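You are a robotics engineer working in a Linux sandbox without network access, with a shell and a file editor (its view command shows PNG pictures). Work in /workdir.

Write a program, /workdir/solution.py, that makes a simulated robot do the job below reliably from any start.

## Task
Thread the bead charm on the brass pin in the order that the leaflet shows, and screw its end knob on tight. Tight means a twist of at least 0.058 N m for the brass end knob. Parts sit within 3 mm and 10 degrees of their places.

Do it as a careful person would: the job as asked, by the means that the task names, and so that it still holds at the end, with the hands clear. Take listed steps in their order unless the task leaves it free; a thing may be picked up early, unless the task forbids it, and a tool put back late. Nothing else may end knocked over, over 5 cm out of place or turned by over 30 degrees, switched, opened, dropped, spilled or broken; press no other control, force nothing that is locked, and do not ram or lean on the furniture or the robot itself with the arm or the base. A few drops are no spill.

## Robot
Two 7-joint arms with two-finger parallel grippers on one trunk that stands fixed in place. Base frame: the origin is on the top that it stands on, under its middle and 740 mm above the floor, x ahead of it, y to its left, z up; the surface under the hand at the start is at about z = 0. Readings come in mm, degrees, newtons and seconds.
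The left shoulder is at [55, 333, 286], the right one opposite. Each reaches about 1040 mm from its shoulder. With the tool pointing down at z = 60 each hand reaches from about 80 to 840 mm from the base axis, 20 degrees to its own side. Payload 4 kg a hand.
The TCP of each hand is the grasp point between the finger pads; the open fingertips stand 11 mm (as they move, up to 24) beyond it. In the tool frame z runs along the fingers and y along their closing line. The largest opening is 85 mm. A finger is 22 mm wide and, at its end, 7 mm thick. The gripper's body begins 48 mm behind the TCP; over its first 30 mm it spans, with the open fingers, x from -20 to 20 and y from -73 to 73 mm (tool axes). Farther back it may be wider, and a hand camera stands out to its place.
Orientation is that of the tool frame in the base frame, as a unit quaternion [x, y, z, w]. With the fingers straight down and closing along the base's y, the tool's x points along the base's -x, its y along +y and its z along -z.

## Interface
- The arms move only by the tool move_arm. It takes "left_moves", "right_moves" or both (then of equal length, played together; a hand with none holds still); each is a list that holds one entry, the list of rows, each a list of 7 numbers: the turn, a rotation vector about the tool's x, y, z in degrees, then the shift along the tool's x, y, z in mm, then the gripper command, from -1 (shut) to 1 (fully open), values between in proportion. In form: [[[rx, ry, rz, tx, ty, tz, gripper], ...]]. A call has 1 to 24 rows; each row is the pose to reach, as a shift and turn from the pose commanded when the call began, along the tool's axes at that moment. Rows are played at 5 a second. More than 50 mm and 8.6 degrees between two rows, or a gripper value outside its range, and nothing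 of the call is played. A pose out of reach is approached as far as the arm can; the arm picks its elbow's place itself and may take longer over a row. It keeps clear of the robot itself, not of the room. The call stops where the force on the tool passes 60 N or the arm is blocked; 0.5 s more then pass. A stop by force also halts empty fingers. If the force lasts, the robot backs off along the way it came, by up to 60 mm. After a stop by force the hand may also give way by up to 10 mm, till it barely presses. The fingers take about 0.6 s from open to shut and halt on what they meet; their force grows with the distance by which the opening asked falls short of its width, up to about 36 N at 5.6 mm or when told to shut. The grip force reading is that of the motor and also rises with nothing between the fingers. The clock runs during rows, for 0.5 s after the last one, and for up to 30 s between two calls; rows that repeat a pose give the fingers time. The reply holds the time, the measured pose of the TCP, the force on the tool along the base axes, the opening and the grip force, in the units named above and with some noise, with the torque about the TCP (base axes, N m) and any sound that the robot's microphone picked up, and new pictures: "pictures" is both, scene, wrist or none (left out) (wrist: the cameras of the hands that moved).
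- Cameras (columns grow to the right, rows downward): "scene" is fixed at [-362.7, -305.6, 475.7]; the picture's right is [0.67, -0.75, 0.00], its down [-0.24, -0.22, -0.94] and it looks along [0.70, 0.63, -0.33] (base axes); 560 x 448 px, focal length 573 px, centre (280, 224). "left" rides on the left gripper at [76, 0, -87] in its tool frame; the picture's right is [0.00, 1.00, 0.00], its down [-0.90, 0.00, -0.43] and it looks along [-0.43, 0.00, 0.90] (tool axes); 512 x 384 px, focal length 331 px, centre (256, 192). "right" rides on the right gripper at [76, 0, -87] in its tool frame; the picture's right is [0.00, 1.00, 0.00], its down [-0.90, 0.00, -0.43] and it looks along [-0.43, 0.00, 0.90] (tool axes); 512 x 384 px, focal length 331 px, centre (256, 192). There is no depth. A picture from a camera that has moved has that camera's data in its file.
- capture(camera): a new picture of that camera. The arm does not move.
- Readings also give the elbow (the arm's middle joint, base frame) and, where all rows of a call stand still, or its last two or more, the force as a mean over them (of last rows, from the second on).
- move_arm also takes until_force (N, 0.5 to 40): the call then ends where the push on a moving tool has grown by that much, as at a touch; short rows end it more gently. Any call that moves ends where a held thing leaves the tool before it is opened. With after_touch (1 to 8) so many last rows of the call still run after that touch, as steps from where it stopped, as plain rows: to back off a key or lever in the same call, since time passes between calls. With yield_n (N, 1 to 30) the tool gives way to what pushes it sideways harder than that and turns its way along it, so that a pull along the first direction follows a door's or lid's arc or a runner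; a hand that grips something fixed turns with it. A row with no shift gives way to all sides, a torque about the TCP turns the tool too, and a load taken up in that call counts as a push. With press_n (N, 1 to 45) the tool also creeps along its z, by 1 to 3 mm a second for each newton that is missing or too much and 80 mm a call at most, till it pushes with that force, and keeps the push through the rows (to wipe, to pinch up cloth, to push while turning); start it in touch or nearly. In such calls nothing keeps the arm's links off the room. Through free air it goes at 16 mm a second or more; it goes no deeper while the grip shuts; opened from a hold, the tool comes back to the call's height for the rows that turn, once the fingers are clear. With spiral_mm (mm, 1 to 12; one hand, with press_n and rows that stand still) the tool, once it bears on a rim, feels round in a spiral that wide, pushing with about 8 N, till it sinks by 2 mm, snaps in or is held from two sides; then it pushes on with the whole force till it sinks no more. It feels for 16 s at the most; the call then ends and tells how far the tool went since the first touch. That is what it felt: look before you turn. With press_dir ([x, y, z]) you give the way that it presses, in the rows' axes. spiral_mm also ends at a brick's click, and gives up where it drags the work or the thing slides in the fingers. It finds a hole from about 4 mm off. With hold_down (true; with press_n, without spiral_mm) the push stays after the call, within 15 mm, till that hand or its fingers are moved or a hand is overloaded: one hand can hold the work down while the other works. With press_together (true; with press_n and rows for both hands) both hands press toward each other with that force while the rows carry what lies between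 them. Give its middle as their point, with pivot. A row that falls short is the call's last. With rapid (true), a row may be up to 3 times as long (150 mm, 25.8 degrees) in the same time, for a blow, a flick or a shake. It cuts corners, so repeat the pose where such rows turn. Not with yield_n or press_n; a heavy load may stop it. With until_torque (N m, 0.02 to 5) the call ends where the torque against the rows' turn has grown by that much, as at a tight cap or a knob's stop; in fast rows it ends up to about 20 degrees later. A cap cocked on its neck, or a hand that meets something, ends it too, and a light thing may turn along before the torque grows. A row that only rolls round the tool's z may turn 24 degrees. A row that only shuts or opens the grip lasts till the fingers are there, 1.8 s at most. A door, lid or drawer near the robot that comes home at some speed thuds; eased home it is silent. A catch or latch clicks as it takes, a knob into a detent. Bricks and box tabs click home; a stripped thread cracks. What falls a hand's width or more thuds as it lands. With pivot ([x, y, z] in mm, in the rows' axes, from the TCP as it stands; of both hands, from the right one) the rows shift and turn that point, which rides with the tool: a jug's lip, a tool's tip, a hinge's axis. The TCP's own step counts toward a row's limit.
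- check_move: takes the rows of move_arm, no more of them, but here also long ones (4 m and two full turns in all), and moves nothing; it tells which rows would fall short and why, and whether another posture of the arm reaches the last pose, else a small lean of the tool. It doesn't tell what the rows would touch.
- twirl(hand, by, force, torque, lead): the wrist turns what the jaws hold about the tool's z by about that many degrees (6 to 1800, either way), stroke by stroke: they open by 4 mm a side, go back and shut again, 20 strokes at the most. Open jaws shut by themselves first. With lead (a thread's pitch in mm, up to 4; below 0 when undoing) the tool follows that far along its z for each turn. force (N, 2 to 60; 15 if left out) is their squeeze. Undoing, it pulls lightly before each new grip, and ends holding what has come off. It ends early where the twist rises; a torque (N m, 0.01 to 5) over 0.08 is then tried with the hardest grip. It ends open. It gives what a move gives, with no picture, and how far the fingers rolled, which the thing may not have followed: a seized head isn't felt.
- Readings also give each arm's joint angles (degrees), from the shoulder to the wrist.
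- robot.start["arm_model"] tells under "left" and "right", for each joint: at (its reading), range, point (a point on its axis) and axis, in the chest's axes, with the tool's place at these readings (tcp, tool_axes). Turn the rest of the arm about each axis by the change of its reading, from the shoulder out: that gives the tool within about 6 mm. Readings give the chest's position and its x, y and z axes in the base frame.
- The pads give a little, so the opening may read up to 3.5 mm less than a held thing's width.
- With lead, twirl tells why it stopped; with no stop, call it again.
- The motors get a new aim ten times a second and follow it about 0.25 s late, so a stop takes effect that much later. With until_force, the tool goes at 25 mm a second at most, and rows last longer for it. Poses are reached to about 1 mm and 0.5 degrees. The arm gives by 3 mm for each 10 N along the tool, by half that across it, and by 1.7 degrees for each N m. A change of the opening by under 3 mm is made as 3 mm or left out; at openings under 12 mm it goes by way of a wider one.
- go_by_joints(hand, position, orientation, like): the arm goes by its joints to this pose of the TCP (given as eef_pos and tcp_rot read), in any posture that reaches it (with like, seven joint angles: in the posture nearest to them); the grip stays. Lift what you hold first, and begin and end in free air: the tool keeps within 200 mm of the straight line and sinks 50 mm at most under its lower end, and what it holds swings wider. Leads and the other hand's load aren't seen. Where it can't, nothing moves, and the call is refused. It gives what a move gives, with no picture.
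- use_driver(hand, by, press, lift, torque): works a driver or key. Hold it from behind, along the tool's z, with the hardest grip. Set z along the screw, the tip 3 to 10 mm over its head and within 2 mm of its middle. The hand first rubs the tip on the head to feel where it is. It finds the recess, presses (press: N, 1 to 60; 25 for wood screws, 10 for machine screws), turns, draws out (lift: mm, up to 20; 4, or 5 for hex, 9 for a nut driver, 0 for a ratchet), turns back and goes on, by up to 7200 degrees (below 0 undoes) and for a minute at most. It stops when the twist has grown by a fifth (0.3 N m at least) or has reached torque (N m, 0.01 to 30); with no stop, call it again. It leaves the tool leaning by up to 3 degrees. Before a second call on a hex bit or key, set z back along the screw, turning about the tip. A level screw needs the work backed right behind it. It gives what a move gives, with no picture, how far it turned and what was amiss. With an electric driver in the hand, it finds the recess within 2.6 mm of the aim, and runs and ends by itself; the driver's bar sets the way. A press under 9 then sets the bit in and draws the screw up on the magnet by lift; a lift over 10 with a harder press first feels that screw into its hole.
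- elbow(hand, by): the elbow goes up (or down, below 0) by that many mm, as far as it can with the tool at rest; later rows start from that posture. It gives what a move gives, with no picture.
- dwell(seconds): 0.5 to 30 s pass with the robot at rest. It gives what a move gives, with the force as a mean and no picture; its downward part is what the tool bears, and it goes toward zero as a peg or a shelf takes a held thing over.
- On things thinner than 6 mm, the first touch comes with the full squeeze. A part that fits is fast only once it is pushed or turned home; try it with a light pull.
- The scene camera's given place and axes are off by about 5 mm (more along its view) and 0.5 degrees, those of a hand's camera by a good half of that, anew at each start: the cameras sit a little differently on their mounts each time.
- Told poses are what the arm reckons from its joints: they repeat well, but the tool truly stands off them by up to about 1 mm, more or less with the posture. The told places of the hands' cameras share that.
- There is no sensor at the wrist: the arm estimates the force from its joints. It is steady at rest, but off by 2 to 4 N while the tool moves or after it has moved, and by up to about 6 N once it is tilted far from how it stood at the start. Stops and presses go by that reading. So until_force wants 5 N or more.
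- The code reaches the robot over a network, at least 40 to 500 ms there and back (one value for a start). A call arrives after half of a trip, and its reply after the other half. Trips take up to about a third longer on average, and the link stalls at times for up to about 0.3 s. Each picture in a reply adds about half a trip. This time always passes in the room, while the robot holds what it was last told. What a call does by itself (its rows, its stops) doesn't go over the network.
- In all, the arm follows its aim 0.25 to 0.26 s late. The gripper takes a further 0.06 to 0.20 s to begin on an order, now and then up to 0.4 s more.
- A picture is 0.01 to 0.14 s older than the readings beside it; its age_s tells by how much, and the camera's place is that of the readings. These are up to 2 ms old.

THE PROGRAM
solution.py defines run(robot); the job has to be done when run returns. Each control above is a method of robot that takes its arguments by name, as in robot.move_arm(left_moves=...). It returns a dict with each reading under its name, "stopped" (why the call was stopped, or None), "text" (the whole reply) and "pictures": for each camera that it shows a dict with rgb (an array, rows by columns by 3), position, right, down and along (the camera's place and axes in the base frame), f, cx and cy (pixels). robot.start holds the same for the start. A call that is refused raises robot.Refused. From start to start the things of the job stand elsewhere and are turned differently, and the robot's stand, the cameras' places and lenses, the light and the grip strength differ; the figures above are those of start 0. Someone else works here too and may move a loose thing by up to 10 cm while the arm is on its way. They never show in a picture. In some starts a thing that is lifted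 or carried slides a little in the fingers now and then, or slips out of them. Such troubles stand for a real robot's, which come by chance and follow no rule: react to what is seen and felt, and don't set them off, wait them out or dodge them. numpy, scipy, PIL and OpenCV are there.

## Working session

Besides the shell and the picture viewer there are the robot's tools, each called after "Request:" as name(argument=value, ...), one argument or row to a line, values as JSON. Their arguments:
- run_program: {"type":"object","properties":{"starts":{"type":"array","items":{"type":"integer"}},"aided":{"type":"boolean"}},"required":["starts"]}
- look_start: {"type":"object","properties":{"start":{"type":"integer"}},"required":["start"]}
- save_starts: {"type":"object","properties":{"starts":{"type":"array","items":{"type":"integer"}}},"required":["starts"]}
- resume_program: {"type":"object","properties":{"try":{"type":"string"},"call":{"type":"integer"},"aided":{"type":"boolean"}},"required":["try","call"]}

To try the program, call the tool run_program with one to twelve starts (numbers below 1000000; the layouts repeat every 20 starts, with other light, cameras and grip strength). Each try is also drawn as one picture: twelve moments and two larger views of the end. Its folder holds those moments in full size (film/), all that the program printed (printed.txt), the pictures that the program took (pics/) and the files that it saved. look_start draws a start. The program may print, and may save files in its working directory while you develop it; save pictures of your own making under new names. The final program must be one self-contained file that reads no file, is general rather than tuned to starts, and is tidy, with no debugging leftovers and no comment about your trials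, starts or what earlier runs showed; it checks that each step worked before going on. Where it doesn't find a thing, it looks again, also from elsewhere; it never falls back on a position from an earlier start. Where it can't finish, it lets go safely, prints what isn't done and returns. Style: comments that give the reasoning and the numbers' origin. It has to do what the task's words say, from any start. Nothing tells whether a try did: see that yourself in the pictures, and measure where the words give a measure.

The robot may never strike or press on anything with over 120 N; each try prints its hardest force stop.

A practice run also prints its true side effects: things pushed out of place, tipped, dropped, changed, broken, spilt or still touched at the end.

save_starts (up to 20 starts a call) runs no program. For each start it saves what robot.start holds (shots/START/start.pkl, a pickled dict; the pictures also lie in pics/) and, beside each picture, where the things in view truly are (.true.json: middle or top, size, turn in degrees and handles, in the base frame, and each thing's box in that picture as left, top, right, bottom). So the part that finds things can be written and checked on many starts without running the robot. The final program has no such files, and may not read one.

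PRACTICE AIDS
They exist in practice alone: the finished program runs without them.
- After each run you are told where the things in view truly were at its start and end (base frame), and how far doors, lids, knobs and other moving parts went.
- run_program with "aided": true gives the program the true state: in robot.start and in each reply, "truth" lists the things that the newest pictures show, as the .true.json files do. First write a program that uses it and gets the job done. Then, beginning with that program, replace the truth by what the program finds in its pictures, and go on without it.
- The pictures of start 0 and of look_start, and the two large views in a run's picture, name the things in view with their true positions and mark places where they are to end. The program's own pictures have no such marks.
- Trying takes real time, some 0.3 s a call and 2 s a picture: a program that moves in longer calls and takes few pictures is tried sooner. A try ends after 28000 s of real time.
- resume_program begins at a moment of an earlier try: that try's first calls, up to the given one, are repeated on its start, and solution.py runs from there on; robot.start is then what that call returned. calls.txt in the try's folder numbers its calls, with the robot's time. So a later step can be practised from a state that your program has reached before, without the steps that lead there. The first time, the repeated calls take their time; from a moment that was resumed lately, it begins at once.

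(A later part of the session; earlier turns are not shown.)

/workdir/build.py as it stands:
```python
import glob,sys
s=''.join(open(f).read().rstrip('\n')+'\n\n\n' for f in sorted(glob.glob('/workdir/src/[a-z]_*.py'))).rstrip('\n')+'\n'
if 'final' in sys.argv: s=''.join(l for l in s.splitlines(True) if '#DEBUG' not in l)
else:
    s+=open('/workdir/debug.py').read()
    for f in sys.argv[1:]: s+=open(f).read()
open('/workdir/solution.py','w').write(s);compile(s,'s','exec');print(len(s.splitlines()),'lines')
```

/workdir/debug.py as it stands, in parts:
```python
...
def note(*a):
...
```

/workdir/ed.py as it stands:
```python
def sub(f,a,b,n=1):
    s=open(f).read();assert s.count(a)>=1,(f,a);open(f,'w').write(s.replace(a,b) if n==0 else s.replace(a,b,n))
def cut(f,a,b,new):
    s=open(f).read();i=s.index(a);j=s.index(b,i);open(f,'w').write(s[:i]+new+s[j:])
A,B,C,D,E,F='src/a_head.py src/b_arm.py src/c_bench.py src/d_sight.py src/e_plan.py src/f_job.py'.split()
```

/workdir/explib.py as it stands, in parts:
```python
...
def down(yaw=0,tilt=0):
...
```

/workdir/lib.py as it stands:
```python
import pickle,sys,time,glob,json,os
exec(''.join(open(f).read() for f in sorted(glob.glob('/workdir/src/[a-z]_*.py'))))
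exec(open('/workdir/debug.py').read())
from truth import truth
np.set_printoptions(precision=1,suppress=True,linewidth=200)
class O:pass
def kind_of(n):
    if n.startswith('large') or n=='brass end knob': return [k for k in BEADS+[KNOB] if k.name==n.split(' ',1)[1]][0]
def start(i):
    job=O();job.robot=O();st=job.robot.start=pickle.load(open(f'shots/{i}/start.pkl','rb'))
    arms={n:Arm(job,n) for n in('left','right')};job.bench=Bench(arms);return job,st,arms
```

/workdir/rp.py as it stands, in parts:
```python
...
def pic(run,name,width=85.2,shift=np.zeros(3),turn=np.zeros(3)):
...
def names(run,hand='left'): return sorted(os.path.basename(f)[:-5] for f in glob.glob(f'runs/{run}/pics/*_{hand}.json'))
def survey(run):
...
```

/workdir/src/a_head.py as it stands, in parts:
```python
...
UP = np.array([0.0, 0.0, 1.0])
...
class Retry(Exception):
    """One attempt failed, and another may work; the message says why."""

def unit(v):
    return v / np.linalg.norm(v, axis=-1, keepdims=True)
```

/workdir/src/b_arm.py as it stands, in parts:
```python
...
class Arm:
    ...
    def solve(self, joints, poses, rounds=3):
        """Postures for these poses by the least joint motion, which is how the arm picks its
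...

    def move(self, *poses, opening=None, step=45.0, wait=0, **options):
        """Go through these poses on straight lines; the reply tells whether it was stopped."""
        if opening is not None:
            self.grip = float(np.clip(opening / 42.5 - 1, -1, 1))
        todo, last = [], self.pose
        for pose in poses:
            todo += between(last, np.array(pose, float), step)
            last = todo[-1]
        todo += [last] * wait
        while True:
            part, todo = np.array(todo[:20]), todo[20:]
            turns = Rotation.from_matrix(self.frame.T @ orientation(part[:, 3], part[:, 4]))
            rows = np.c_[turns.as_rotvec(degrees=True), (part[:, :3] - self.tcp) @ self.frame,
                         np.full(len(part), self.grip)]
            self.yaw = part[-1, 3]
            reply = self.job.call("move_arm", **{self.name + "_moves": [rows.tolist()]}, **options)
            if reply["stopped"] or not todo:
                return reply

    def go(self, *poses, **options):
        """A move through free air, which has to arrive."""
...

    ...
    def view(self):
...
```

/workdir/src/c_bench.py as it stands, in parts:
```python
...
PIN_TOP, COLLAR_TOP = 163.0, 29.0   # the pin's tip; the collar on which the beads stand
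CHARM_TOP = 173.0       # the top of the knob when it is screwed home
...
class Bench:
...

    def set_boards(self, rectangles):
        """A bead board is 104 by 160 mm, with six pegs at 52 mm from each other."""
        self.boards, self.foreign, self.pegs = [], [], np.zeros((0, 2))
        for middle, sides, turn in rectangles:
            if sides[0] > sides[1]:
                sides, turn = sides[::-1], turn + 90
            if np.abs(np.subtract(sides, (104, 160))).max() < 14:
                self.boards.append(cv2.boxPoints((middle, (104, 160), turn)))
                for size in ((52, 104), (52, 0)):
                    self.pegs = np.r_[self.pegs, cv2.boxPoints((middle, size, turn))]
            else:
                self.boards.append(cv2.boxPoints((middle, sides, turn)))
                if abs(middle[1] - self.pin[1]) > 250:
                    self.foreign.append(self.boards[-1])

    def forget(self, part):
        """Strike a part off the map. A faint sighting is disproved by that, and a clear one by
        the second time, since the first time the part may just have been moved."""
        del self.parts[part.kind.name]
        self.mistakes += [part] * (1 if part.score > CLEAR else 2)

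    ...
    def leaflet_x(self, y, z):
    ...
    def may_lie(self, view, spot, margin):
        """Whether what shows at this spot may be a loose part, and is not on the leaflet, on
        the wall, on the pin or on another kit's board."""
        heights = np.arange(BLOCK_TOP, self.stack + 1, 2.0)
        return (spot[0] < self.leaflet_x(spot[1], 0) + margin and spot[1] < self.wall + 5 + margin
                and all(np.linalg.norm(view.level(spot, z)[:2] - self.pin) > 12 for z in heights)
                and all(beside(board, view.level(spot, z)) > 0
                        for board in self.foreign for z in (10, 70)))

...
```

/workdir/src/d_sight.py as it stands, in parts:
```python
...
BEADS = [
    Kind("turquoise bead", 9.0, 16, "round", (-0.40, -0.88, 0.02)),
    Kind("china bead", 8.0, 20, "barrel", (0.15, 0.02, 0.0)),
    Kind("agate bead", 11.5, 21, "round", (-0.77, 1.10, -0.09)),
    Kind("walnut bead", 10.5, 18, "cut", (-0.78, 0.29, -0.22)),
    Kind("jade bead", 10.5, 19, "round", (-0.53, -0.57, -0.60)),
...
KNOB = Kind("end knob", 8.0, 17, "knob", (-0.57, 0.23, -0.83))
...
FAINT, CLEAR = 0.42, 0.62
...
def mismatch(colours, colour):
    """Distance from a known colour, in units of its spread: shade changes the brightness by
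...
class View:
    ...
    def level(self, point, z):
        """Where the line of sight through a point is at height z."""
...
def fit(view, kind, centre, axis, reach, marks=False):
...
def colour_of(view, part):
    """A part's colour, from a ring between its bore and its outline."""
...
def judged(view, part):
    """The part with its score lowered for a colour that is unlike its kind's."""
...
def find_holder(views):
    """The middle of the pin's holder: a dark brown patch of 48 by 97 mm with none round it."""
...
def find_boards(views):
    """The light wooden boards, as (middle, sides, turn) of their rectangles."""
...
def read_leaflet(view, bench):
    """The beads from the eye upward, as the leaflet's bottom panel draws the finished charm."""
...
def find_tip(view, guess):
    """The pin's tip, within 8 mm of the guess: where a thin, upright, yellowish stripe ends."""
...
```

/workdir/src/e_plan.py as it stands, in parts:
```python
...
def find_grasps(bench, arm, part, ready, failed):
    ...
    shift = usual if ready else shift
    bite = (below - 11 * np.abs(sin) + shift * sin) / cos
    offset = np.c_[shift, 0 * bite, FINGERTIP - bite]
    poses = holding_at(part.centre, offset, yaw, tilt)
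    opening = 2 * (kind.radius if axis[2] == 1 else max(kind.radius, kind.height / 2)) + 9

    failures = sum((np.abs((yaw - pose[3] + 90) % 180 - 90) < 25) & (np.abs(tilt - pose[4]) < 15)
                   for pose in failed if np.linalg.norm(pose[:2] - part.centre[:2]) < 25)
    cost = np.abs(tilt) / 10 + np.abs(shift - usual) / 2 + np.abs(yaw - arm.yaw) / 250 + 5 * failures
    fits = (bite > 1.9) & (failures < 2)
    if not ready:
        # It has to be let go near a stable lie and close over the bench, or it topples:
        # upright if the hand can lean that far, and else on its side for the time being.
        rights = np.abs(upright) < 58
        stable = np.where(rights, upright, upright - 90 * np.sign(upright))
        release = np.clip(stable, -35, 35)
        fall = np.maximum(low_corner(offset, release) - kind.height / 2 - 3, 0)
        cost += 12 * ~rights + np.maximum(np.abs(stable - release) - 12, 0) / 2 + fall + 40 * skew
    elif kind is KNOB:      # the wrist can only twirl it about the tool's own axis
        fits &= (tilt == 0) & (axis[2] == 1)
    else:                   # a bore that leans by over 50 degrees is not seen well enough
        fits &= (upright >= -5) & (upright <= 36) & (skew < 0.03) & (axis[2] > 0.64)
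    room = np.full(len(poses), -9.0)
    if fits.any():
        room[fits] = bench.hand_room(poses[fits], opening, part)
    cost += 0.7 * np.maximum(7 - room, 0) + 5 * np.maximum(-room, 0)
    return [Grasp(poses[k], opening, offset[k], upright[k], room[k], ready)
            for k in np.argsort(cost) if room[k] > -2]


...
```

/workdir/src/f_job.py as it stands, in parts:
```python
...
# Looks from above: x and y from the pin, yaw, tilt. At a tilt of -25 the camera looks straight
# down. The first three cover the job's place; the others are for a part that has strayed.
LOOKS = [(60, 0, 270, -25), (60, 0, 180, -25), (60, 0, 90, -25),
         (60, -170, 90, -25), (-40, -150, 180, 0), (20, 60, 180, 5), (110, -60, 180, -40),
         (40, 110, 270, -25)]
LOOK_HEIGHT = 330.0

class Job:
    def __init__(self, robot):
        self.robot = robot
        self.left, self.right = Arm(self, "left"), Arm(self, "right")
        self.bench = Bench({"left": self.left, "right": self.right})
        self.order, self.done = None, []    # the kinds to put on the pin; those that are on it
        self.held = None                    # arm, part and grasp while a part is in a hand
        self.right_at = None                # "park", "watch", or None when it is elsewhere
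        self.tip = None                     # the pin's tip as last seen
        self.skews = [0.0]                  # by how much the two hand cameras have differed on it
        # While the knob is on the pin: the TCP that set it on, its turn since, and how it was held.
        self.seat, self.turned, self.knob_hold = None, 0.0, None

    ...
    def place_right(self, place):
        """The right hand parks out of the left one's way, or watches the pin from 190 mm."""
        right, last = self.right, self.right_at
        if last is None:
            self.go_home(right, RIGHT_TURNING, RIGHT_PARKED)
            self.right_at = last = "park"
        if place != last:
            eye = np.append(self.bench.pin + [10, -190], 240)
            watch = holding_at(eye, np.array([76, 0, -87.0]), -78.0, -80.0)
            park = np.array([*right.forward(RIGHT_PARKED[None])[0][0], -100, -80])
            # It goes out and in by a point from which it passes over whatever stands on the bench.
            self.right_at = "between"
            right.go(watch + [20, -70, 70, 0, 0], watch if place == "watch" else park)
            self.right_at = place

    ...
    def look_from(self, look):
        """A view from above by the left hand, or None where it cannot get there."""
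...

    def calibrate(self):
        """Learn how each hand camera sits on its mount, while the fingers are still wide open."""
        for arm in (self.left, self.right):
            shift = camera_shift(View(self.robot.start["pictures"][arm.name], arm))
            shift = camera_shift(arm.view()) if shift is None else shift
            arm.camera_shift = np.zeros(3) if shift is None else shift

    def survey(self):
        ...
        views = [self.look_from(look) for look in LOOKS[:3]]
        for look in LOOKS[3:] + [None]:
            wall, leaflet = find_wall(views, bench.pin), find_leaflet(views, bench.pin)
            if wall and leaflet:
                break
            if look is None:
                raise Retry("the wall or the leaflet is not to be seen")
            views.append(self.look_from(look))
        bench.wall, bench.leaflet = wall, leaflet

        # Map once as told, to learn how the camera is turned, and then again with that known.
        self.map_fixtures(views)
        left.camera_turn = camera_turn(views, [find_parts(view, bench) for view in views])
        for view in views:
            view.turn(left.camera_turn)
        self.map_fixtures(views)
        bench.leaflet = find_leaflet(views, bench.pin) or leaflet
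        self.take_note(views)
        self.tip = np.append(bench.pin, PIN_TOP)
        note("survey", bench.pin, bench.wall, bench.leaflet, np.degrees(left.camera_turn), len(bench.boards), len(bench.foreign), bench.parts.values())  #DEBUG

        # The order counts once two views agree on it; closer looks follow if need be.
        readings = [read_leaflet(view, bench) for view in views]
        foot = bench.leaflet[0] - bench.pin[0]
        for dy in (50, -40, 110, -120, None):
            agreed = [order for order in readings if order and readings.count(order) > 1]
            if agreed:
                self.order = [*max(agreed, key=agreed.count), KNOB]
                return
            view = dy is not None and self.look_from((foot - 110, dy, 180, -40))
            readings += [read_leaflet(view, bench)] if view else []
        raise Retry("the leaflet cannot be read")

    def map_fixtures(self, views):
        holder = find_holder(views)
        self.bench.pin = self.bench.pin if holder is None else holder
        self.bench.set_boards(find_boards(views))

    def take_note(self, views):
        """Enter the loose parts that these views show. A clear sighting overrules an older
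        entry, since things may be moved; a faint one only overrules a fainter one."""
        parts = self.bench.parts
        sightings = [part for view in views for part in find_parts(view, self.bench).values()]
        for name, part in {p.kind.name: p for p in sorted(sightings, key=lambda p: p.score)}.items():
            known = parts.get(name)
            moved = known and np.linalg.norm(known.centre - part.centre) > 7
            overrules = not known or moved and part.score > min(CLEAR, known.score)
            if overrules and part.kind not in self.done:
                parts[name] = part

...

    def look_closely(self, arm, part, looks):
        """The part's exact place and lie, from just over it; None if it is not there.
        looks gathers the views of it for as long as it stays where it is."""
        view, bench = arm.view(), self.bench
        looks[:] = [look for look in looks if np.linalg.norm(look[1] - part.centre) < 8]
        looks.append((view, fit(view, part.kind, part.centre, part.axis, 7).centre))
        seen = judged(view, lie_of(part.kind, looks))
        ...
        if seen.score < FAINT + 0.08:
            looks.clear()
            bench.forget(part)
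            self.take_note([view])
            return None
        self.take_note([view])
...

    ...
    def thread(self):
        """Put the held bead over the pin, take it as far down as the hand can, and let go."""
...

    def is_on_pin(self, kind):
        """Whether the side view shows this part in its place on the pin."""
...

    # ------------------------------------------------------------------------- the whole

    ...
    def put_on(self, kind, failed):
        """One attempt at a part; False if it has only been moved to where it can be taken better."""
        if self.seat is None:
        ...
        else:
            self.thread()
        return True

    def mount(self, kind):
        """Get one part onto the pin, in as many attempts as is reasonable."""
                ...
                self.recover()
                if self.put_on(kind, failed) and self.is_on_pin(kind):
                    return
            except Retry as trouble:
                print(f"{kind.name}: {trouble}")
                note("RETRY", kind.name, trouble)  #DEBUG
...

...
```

View /workdir/v/a.png

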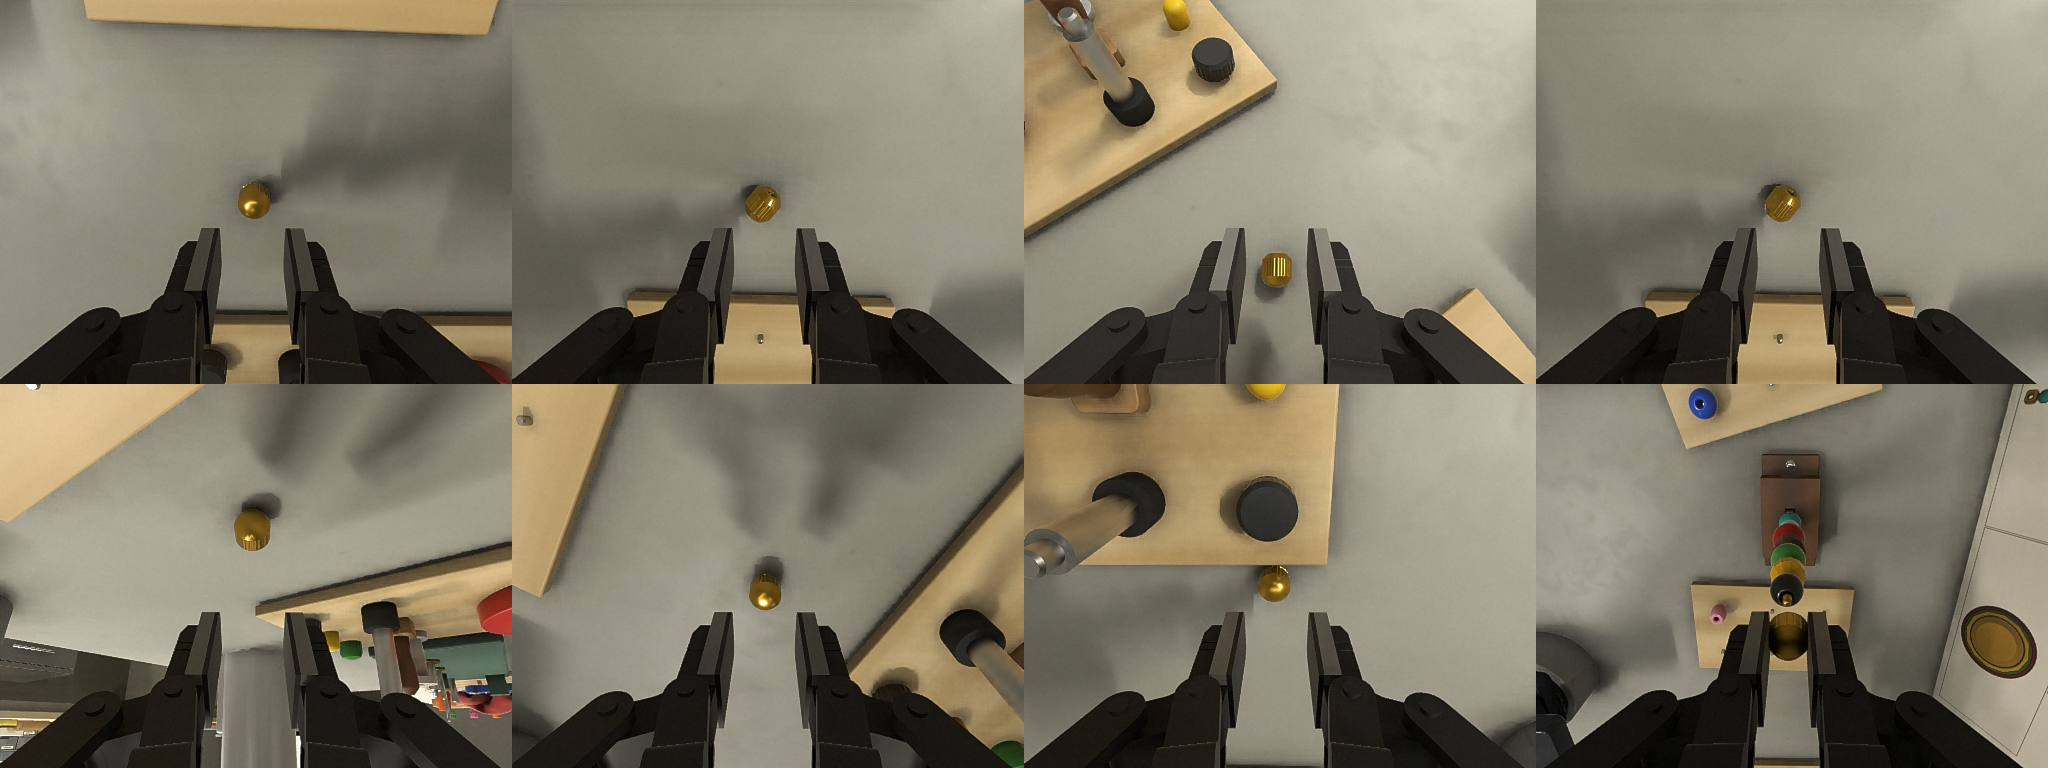

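```bash
cd /workdir && cat > fix1.py <<'EOF'
from ed import *
sub(A,'''def unit(v):''','''class Lost(Retry):
    """The part that is wanted does not show anywhere on the bench."""


def unit(v):''')
# pacing
sub(B,'''    def move(self, *poses,''','''    def paced(self, poses):
        """These poses, with more between them wherever a joint would turn by over 8.5 degrees in
        a row. At 1 radian a second (11.5 a row) the arm would spare that joint by swinging its
        elbow, which the model does not foretell, and which could send the elbow into the wall."""
        rows, joints = [self.pose], self.joints[None]
        for pose in poses:
            before, joints = joints, self.solve(joints, pose[None])[0]
            rows += list(np.linspace(rows[-1], pose, int(np.abs(joints - before).max() / 8.5) + 2)[1:])
        return rows[1:]

    def move(self, *poses,''')
sub(B,'''        todo += [last] * wait
''','''        todo = self.paced(todo) + [last] * wait
''')
# boards
cut(C,'''    def set_boards(''','''    def forget(''','''    def set_boards(self, rectangles):
        """A bead board is 104 by 160 mm, with six pegs at 52 mm from each other. A board far off
        to the side is another kit's, and stays on the map when it is out of view."""
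        own, foreign, self.pegs = [], [], np.zeros((0, 2))
        for middle, sides, turn in rectangles:
            if sides[0] > sides[1]:
                sides, turn = sides[::-1], turn + 90
            far = abs(middle[1] - self.pin[1]) > 290
            if not far and np.abs(np.subtract(sides, (104, 160))).max() < 14:
                sides = (104, 160)
                for size in ((52, 104), (52, 0)):
                    self.pegs = np.r_[self.pegs, cv2.boxPoints((middle, size, turn))]
            (foreign if far else own).append(cv2.boxPoints((middle, sides, turn)))
        self.foreign = foreign or self.foreign
        self.boards = own + self.foreign

''')
sub(C,'''        """Whether what shows at this spot may be a loose part, and is not on the leaflet, on
        the wall, on the pin or on another kit's board."""''','''        """Whether what shows at this spot may be a loose part, and is not on the leaflet, on
        the wall, on the pin, on another kit's board or beyond the mapped part of the bench."""''')
sub(C,'''        return (spot[0] < self.leaflet_x(spot[1], 0) + margin and spot[1] < self.wall + 5 + margin
''','''        return (spot[0] < self.leaflet_x(spot[1], 0) + margin
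                and self.pin[1] - 430 < spot[1] < self.wall + 5 + margin
''')
# grasp costs
sub(E,'''    cost += 0.7 * np.maximum(7 - room, 0) + 5 * np.maximum(-room, 0)
''','''    # The errors of map and arm add up to 2 or 3 mm, so each mm of room under that counts heavily.
    cost += 0.7 * np.maximum(7 - room, 0) + 4 * np.maximum(3 - room, 0)
''')
sub(E,'''    cost = np.abs(tilt) / 10 + np.abs(shift - usual) / 2 + np.abs(yaw - arm.yaw) / 250 + 5 * failures
''','''    repeats = sum(np.linalg.norm(poses - pose, axis=1) < 3 for pose in failed)
    cost = np.abs(tilt) / 10 + np.abs(shift - usual) / 2 + np.abs(yaw - arm.yaw) / 250
    cost += 5 * (failures + repeats)
''')
# job
sub(F,'''# down. The first three cover the job's place; the others are for a part that has strayed.
LOOKS = [(60, 0, 270, -25), (60, 0, 180, -25), (60, 0, 90, -25),
         (60, -170, 90, -25), (-40, -150, 180, 0), (20, 60, 180, 5), (110, -60, 180, -40),
         (40, 110, 270, -25)]
''','''# down. The first three cover the job's place and the fourth its neighbourhood on the right; the
# others are for a part that has strayed.
LOOKS = [(60, 0, 270, -25), (60, 0, 180, -25), (60, 0, 90, -25), (60, -170, 90, -25),
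         (-40, -150, 180, 0), (20, 60, 180, 5), (110, -60, 180, -40), (40, 110, 270, -25)]
''')
sub(F,'''        self.skews = [0.0] ''','''        self.overviews = []                 # the views of the last search
        self.skews = [0.0] ''')
sub(F,'''            # It goes out and in by a point from which it passes over whatever stands on the bench.
            self.right_at = "between"
            right.go(watch + [20, -70, 70, 0, 0], watch if place == "watch" else park)
''','''            # It goes out and in by a point from which it passes over whatever stands on the bench,
            # and opens wide, so that its fingers do not hide the pin.
            self.right_at = "between"
            right.go(watch + [20, -70, 70, 0, 0], watch if place == "watch" else park, opening=85)
''')
sub(F,'''        bench.wall, bench.leaflet = wall, leaflet

''','''        bench.wall, bench.leaflet = wall, leaflet
        if len(views) == 3:
            views += self.look_round(LOOKS[3:4])

''')
sub(F,'''    def calibrate(self):''','''    def look_round(self, looks):
        return [view for view in map(self.look_from, looks) if view]

    def calibrate(self):''')
sub(F,'''            view = dy is not None and self.look_from((foot - 110, dy, 180, -40))
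            readings += [read_leaflet(view, bench)] if view else []
''','''            if dy is not None:
                readings += [read_leaflet(v, bench) for v in self.look_round([(foot - 110, dy, 180, -40)])]
''')
cut(F,'''    def map_fixtures(''','''    def take_note(''','''    def map_fixtures(self, views):
        """The holder's patch of colour gives the pin's place to about 3 mm, and its tip to 1 mm."""
        bench, holder = self.bench, find_holder(views)
        guess = np.append(bench.pin if holder is None else holder, PIN_TOP)
        tips = [(view, find_tip(view, guess)) for view in views[:3]]
        places = [view.level(tip, PIN_TOP) for view, tip in tips if tip is not None]
        bench.pin = np.median([guess, *places], axis=0)[:2]
        bench.set_boards(find_boards(views))

''')
cut(F,'''        parts = self.bench.parts
        views = [view for view in map(self.look_from, LOOKS[:3]) if view]''','''    def look_closely(''','''        bench, self.overviews = self.bench, []
        for looks in [LOOKS[:3]] + [[look] for look in LOOKS[3:]]:
            views = self.look_round(looks)
            self.overviews += views
            if len(self.overviews) >= 3:
                bench.set_boards(find_boards(self.overviews))
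            self.take_note(views)
            if kind.name in bench.parts and bench.parts[kind.name].score > CLEAR:
                break
        note("search", [bench.parts.get(kind.name)], len(self.bench.boards), len(self.bench.foreign))  #DEBUG
        if kind.name not in bench.parts:
            bench.mistakes.clear()
            raise Lost("it is not to be seen on the bench")

''')
sub(F,'''        bench.forget(part)
        raise Retry("neither hand can get at it")''','''        # Either every grasp has had its tries, and they begin anew, or this sighting is of no use.
        if failed:
            failed.clear()
        else:
            bench.forget(part)
        raise Retry("neither hand can get at it")''')
cut(F,'''    def is_on_pin(''','''    # ------------------------------------------------------------------------- the whole''','''    def shows_on_pin(self, view, kind):
        """Whether a view shows this part in its place on the pin."""
        z = CHARM_TOP - KNOB.height / 2 if kind is KNOB else self.bench.stack + kind.height / 2
        place = np.array([*self.tip[:2], z + self.tip[2] - PIN_TOP])
        seen = judged(view, fit(view, kind, place, UP, 2.5))
        note("on pin", place, [seen], colour_of(view, seen), mismatch(colour_of(view, seen), kind.colour))  #DEBUG
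        return seen.score > 0.35      # half of what a clear outline scores

''')
sub(F,'''        """One attempt at a part; False if it has only been moved to where it can be taken better."""''','''        """One attempt at a part; True if the side camera then sees it in its place. A part that
        cannot go on the pin as it lies is only moved to where it can be taken better."""''')
sub(F,'''            self.thread()
        return True
''','''            self.thread()
        self.place_right("watch")
        return self.shows_on_pin(self.right.view(), kind)
''')
sub(F,'''                if self.put_on(kind, failed) and self.is_on_pin(kind):
                    return
            except Retry as trouble:
''','''                if self.put_on(kind, failed):
                    return
            except Retry as trouble:
                # A bead that is nowhere on the bench may have gone down the pin unseen.
                if isinstance(trouble, Lost) and kind is not KNOB:
                    if sum(self.shows_on_pin(view, kind) for view in self.overviews[:3]) > 1:
                        return
''')
EOF
python3 fix1.py && python3 build.py && cat > op.py <<'EOF'
from rp import *
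# from-above check of the top bead: positives and negatives
def test(run,N,n_on,pin):
    b,V,sh,turn=survey(run)
    for n in N:
        v=pic(run,n,shift=sh,turn=turn);out=[]
        for k in (n_on-1,n_on):
            if not 0<=k<8: out.append(np.nan);continue
            kind=(BEADS[:7]+[KNOB])[k];z=COLLAR_TOP+sum(x.height for x in BEADS[:k])+kind.height/2
            out.append(judged(v,fit(v,kind,np.array([*pin,z]),UP,2.5)).score)
        print(run,n,'on %.2f  next %.2f'%tuple(out))
test('026_start1002',['026_left','028_left','031_left'],0,(320,233))
test('026_start1002',['121_left','123_left','129_left','144_left','146_left','148_left'],1,(320,233))
test('026_start1005',['252_left','254_left','256_left'],7,(320,383))
test('026_start1004',['277_left','284_left','286_left'],7,(270,183))
for run,pin in(('026_start1004',(270,183)),('026_start1006',(270,283))):
    print([(n,np.round(pic(run,n).tcp[2])) for n in names(run)])
EOF
python3 op.py
```

```text
1598 lines
026_start1002 026_left on nan  next -0.40
026_start1002 028_left on nan  next -0.38
026_start1002 031_left on nan  next -0.31
026_start1002 121_left on 0.76  next -7.04
026_start1002 123_left on 0.73  next -6.41
026_start1002 129_left on 0.71  next -5.39
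026_start1002 144_left on 0.76  next -7.03
026_start1002 146_left on 0.73  next -5.84
026_start1002 148_left on 0.73  next -6.30
026_start1005 252_left on 0.74  next 0.09
026_start1005 254_left on 0.75  next -0.09
026_start1005 256_left on 0.73  next 0.01
026_start1004 277_left on 0.74  next 0.03
026_start1004 284_left on 0.74  next -0.21
026_start1004 286_left on 0.73  next -0.07
[('000_left', np.float64(307.0)), ('023_left', np.float64(330.0)), ('026_left', np.float64(330.0)), ('028_left', np.float64(330.0)), ('031_left', np.float64(330.0)), ('034_left', np.float64(70.0)), ('046_left', np.float64(209.0)), ('061_left', np.float64(70.0)), ('070_left', np.float64(207.0)), ('084_left', np.float64(73.0)), ('100_left', np.float64(70.0)), ('109_left', np.float64(329.0)), ('117_left', np.float64(330.0)), ('120_left', np.float64(330.0)), ('123_left', np.float64(82.0)), ('125_left', np.float64(83.0)), ('139_left', np.float64(70.0)), ('149_left', np.float64(207.0)), ('162_left', np.float64(72.0)), ('171_left', np.float64(208.0)), ('183_left', np.float64(72.0)), ('185_left', np.float64(73.0)), ('198_left', np.float64(70.0)), ('207_left', np.float64(207.0)), ('221_left', np.float64(72.0)), ('231_left', np.float64(211.0)), ('245_left', np.float64(71.0)), ('254_left', np.float64(210.0)), ('267_left', np.float64(71.0)), ('277_left', np.float64(329.0)), ('284_left', np.float64(330.0)), ('286_left', np.float64(330.0)), ('289_left', np.float64(71.0)), ('292_left', np.float64(71.0)), ('307_left', np.float64(330.0)), ('309_left', np.float64(331.0)), ('311_left', np.float64(330.0)), ('314_left', np.float64(71.0)), ('317_left', np.float64(71.0)), ('331_left', np.float64(70.0)), ('340_left', np.float64(330.0)), ('348_left', np.float64(330.0)), ('350_left', np.float64(330.0)), ('352_left', np.float64(330.0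)), ('354_left', np.float64(71.0)), ('364_left', np.float64(209.0))]
[('000_left', np.float64(392.0)), ('023_left', np.float64(330.0)), ('025_left', np.float64(330.0)), ('028_left', np.float64(330.0)), ('030_left', np.float64(331.0)), ('033_left', np.float64(73.0)), ('045_left', np.float64(210.0)), ('059_left', np.float64(73.0)), ('074_left', np.float64(70.0)), ('084_left', np.float64(206.0)), ('098_left', np.float64(72.0)), ('107_left', np.float64(209.0)), ('120_left', np.float64(73.0)), ('130_left', np.float64(210.0)), ('142_left', np.float64(71.0)), ('153_left', np.float64(207.0)), ('166_left', np.float64(70.0)), ('173_left', np.float64(331.0)), ('181_left', np.float64(330.0)), ('183_left', np.float64(329.0)), ('186_left', np.float64(70.0)), ('196_left', np.float64(208.0)), ('208_left', np.float64(72.0)), ('222_left', np.float64(70.0)), ('231_left', np.float64(210.0)), ('244_left', np.float64(71.0)), ('253_left', np.float64(209.0))]
```

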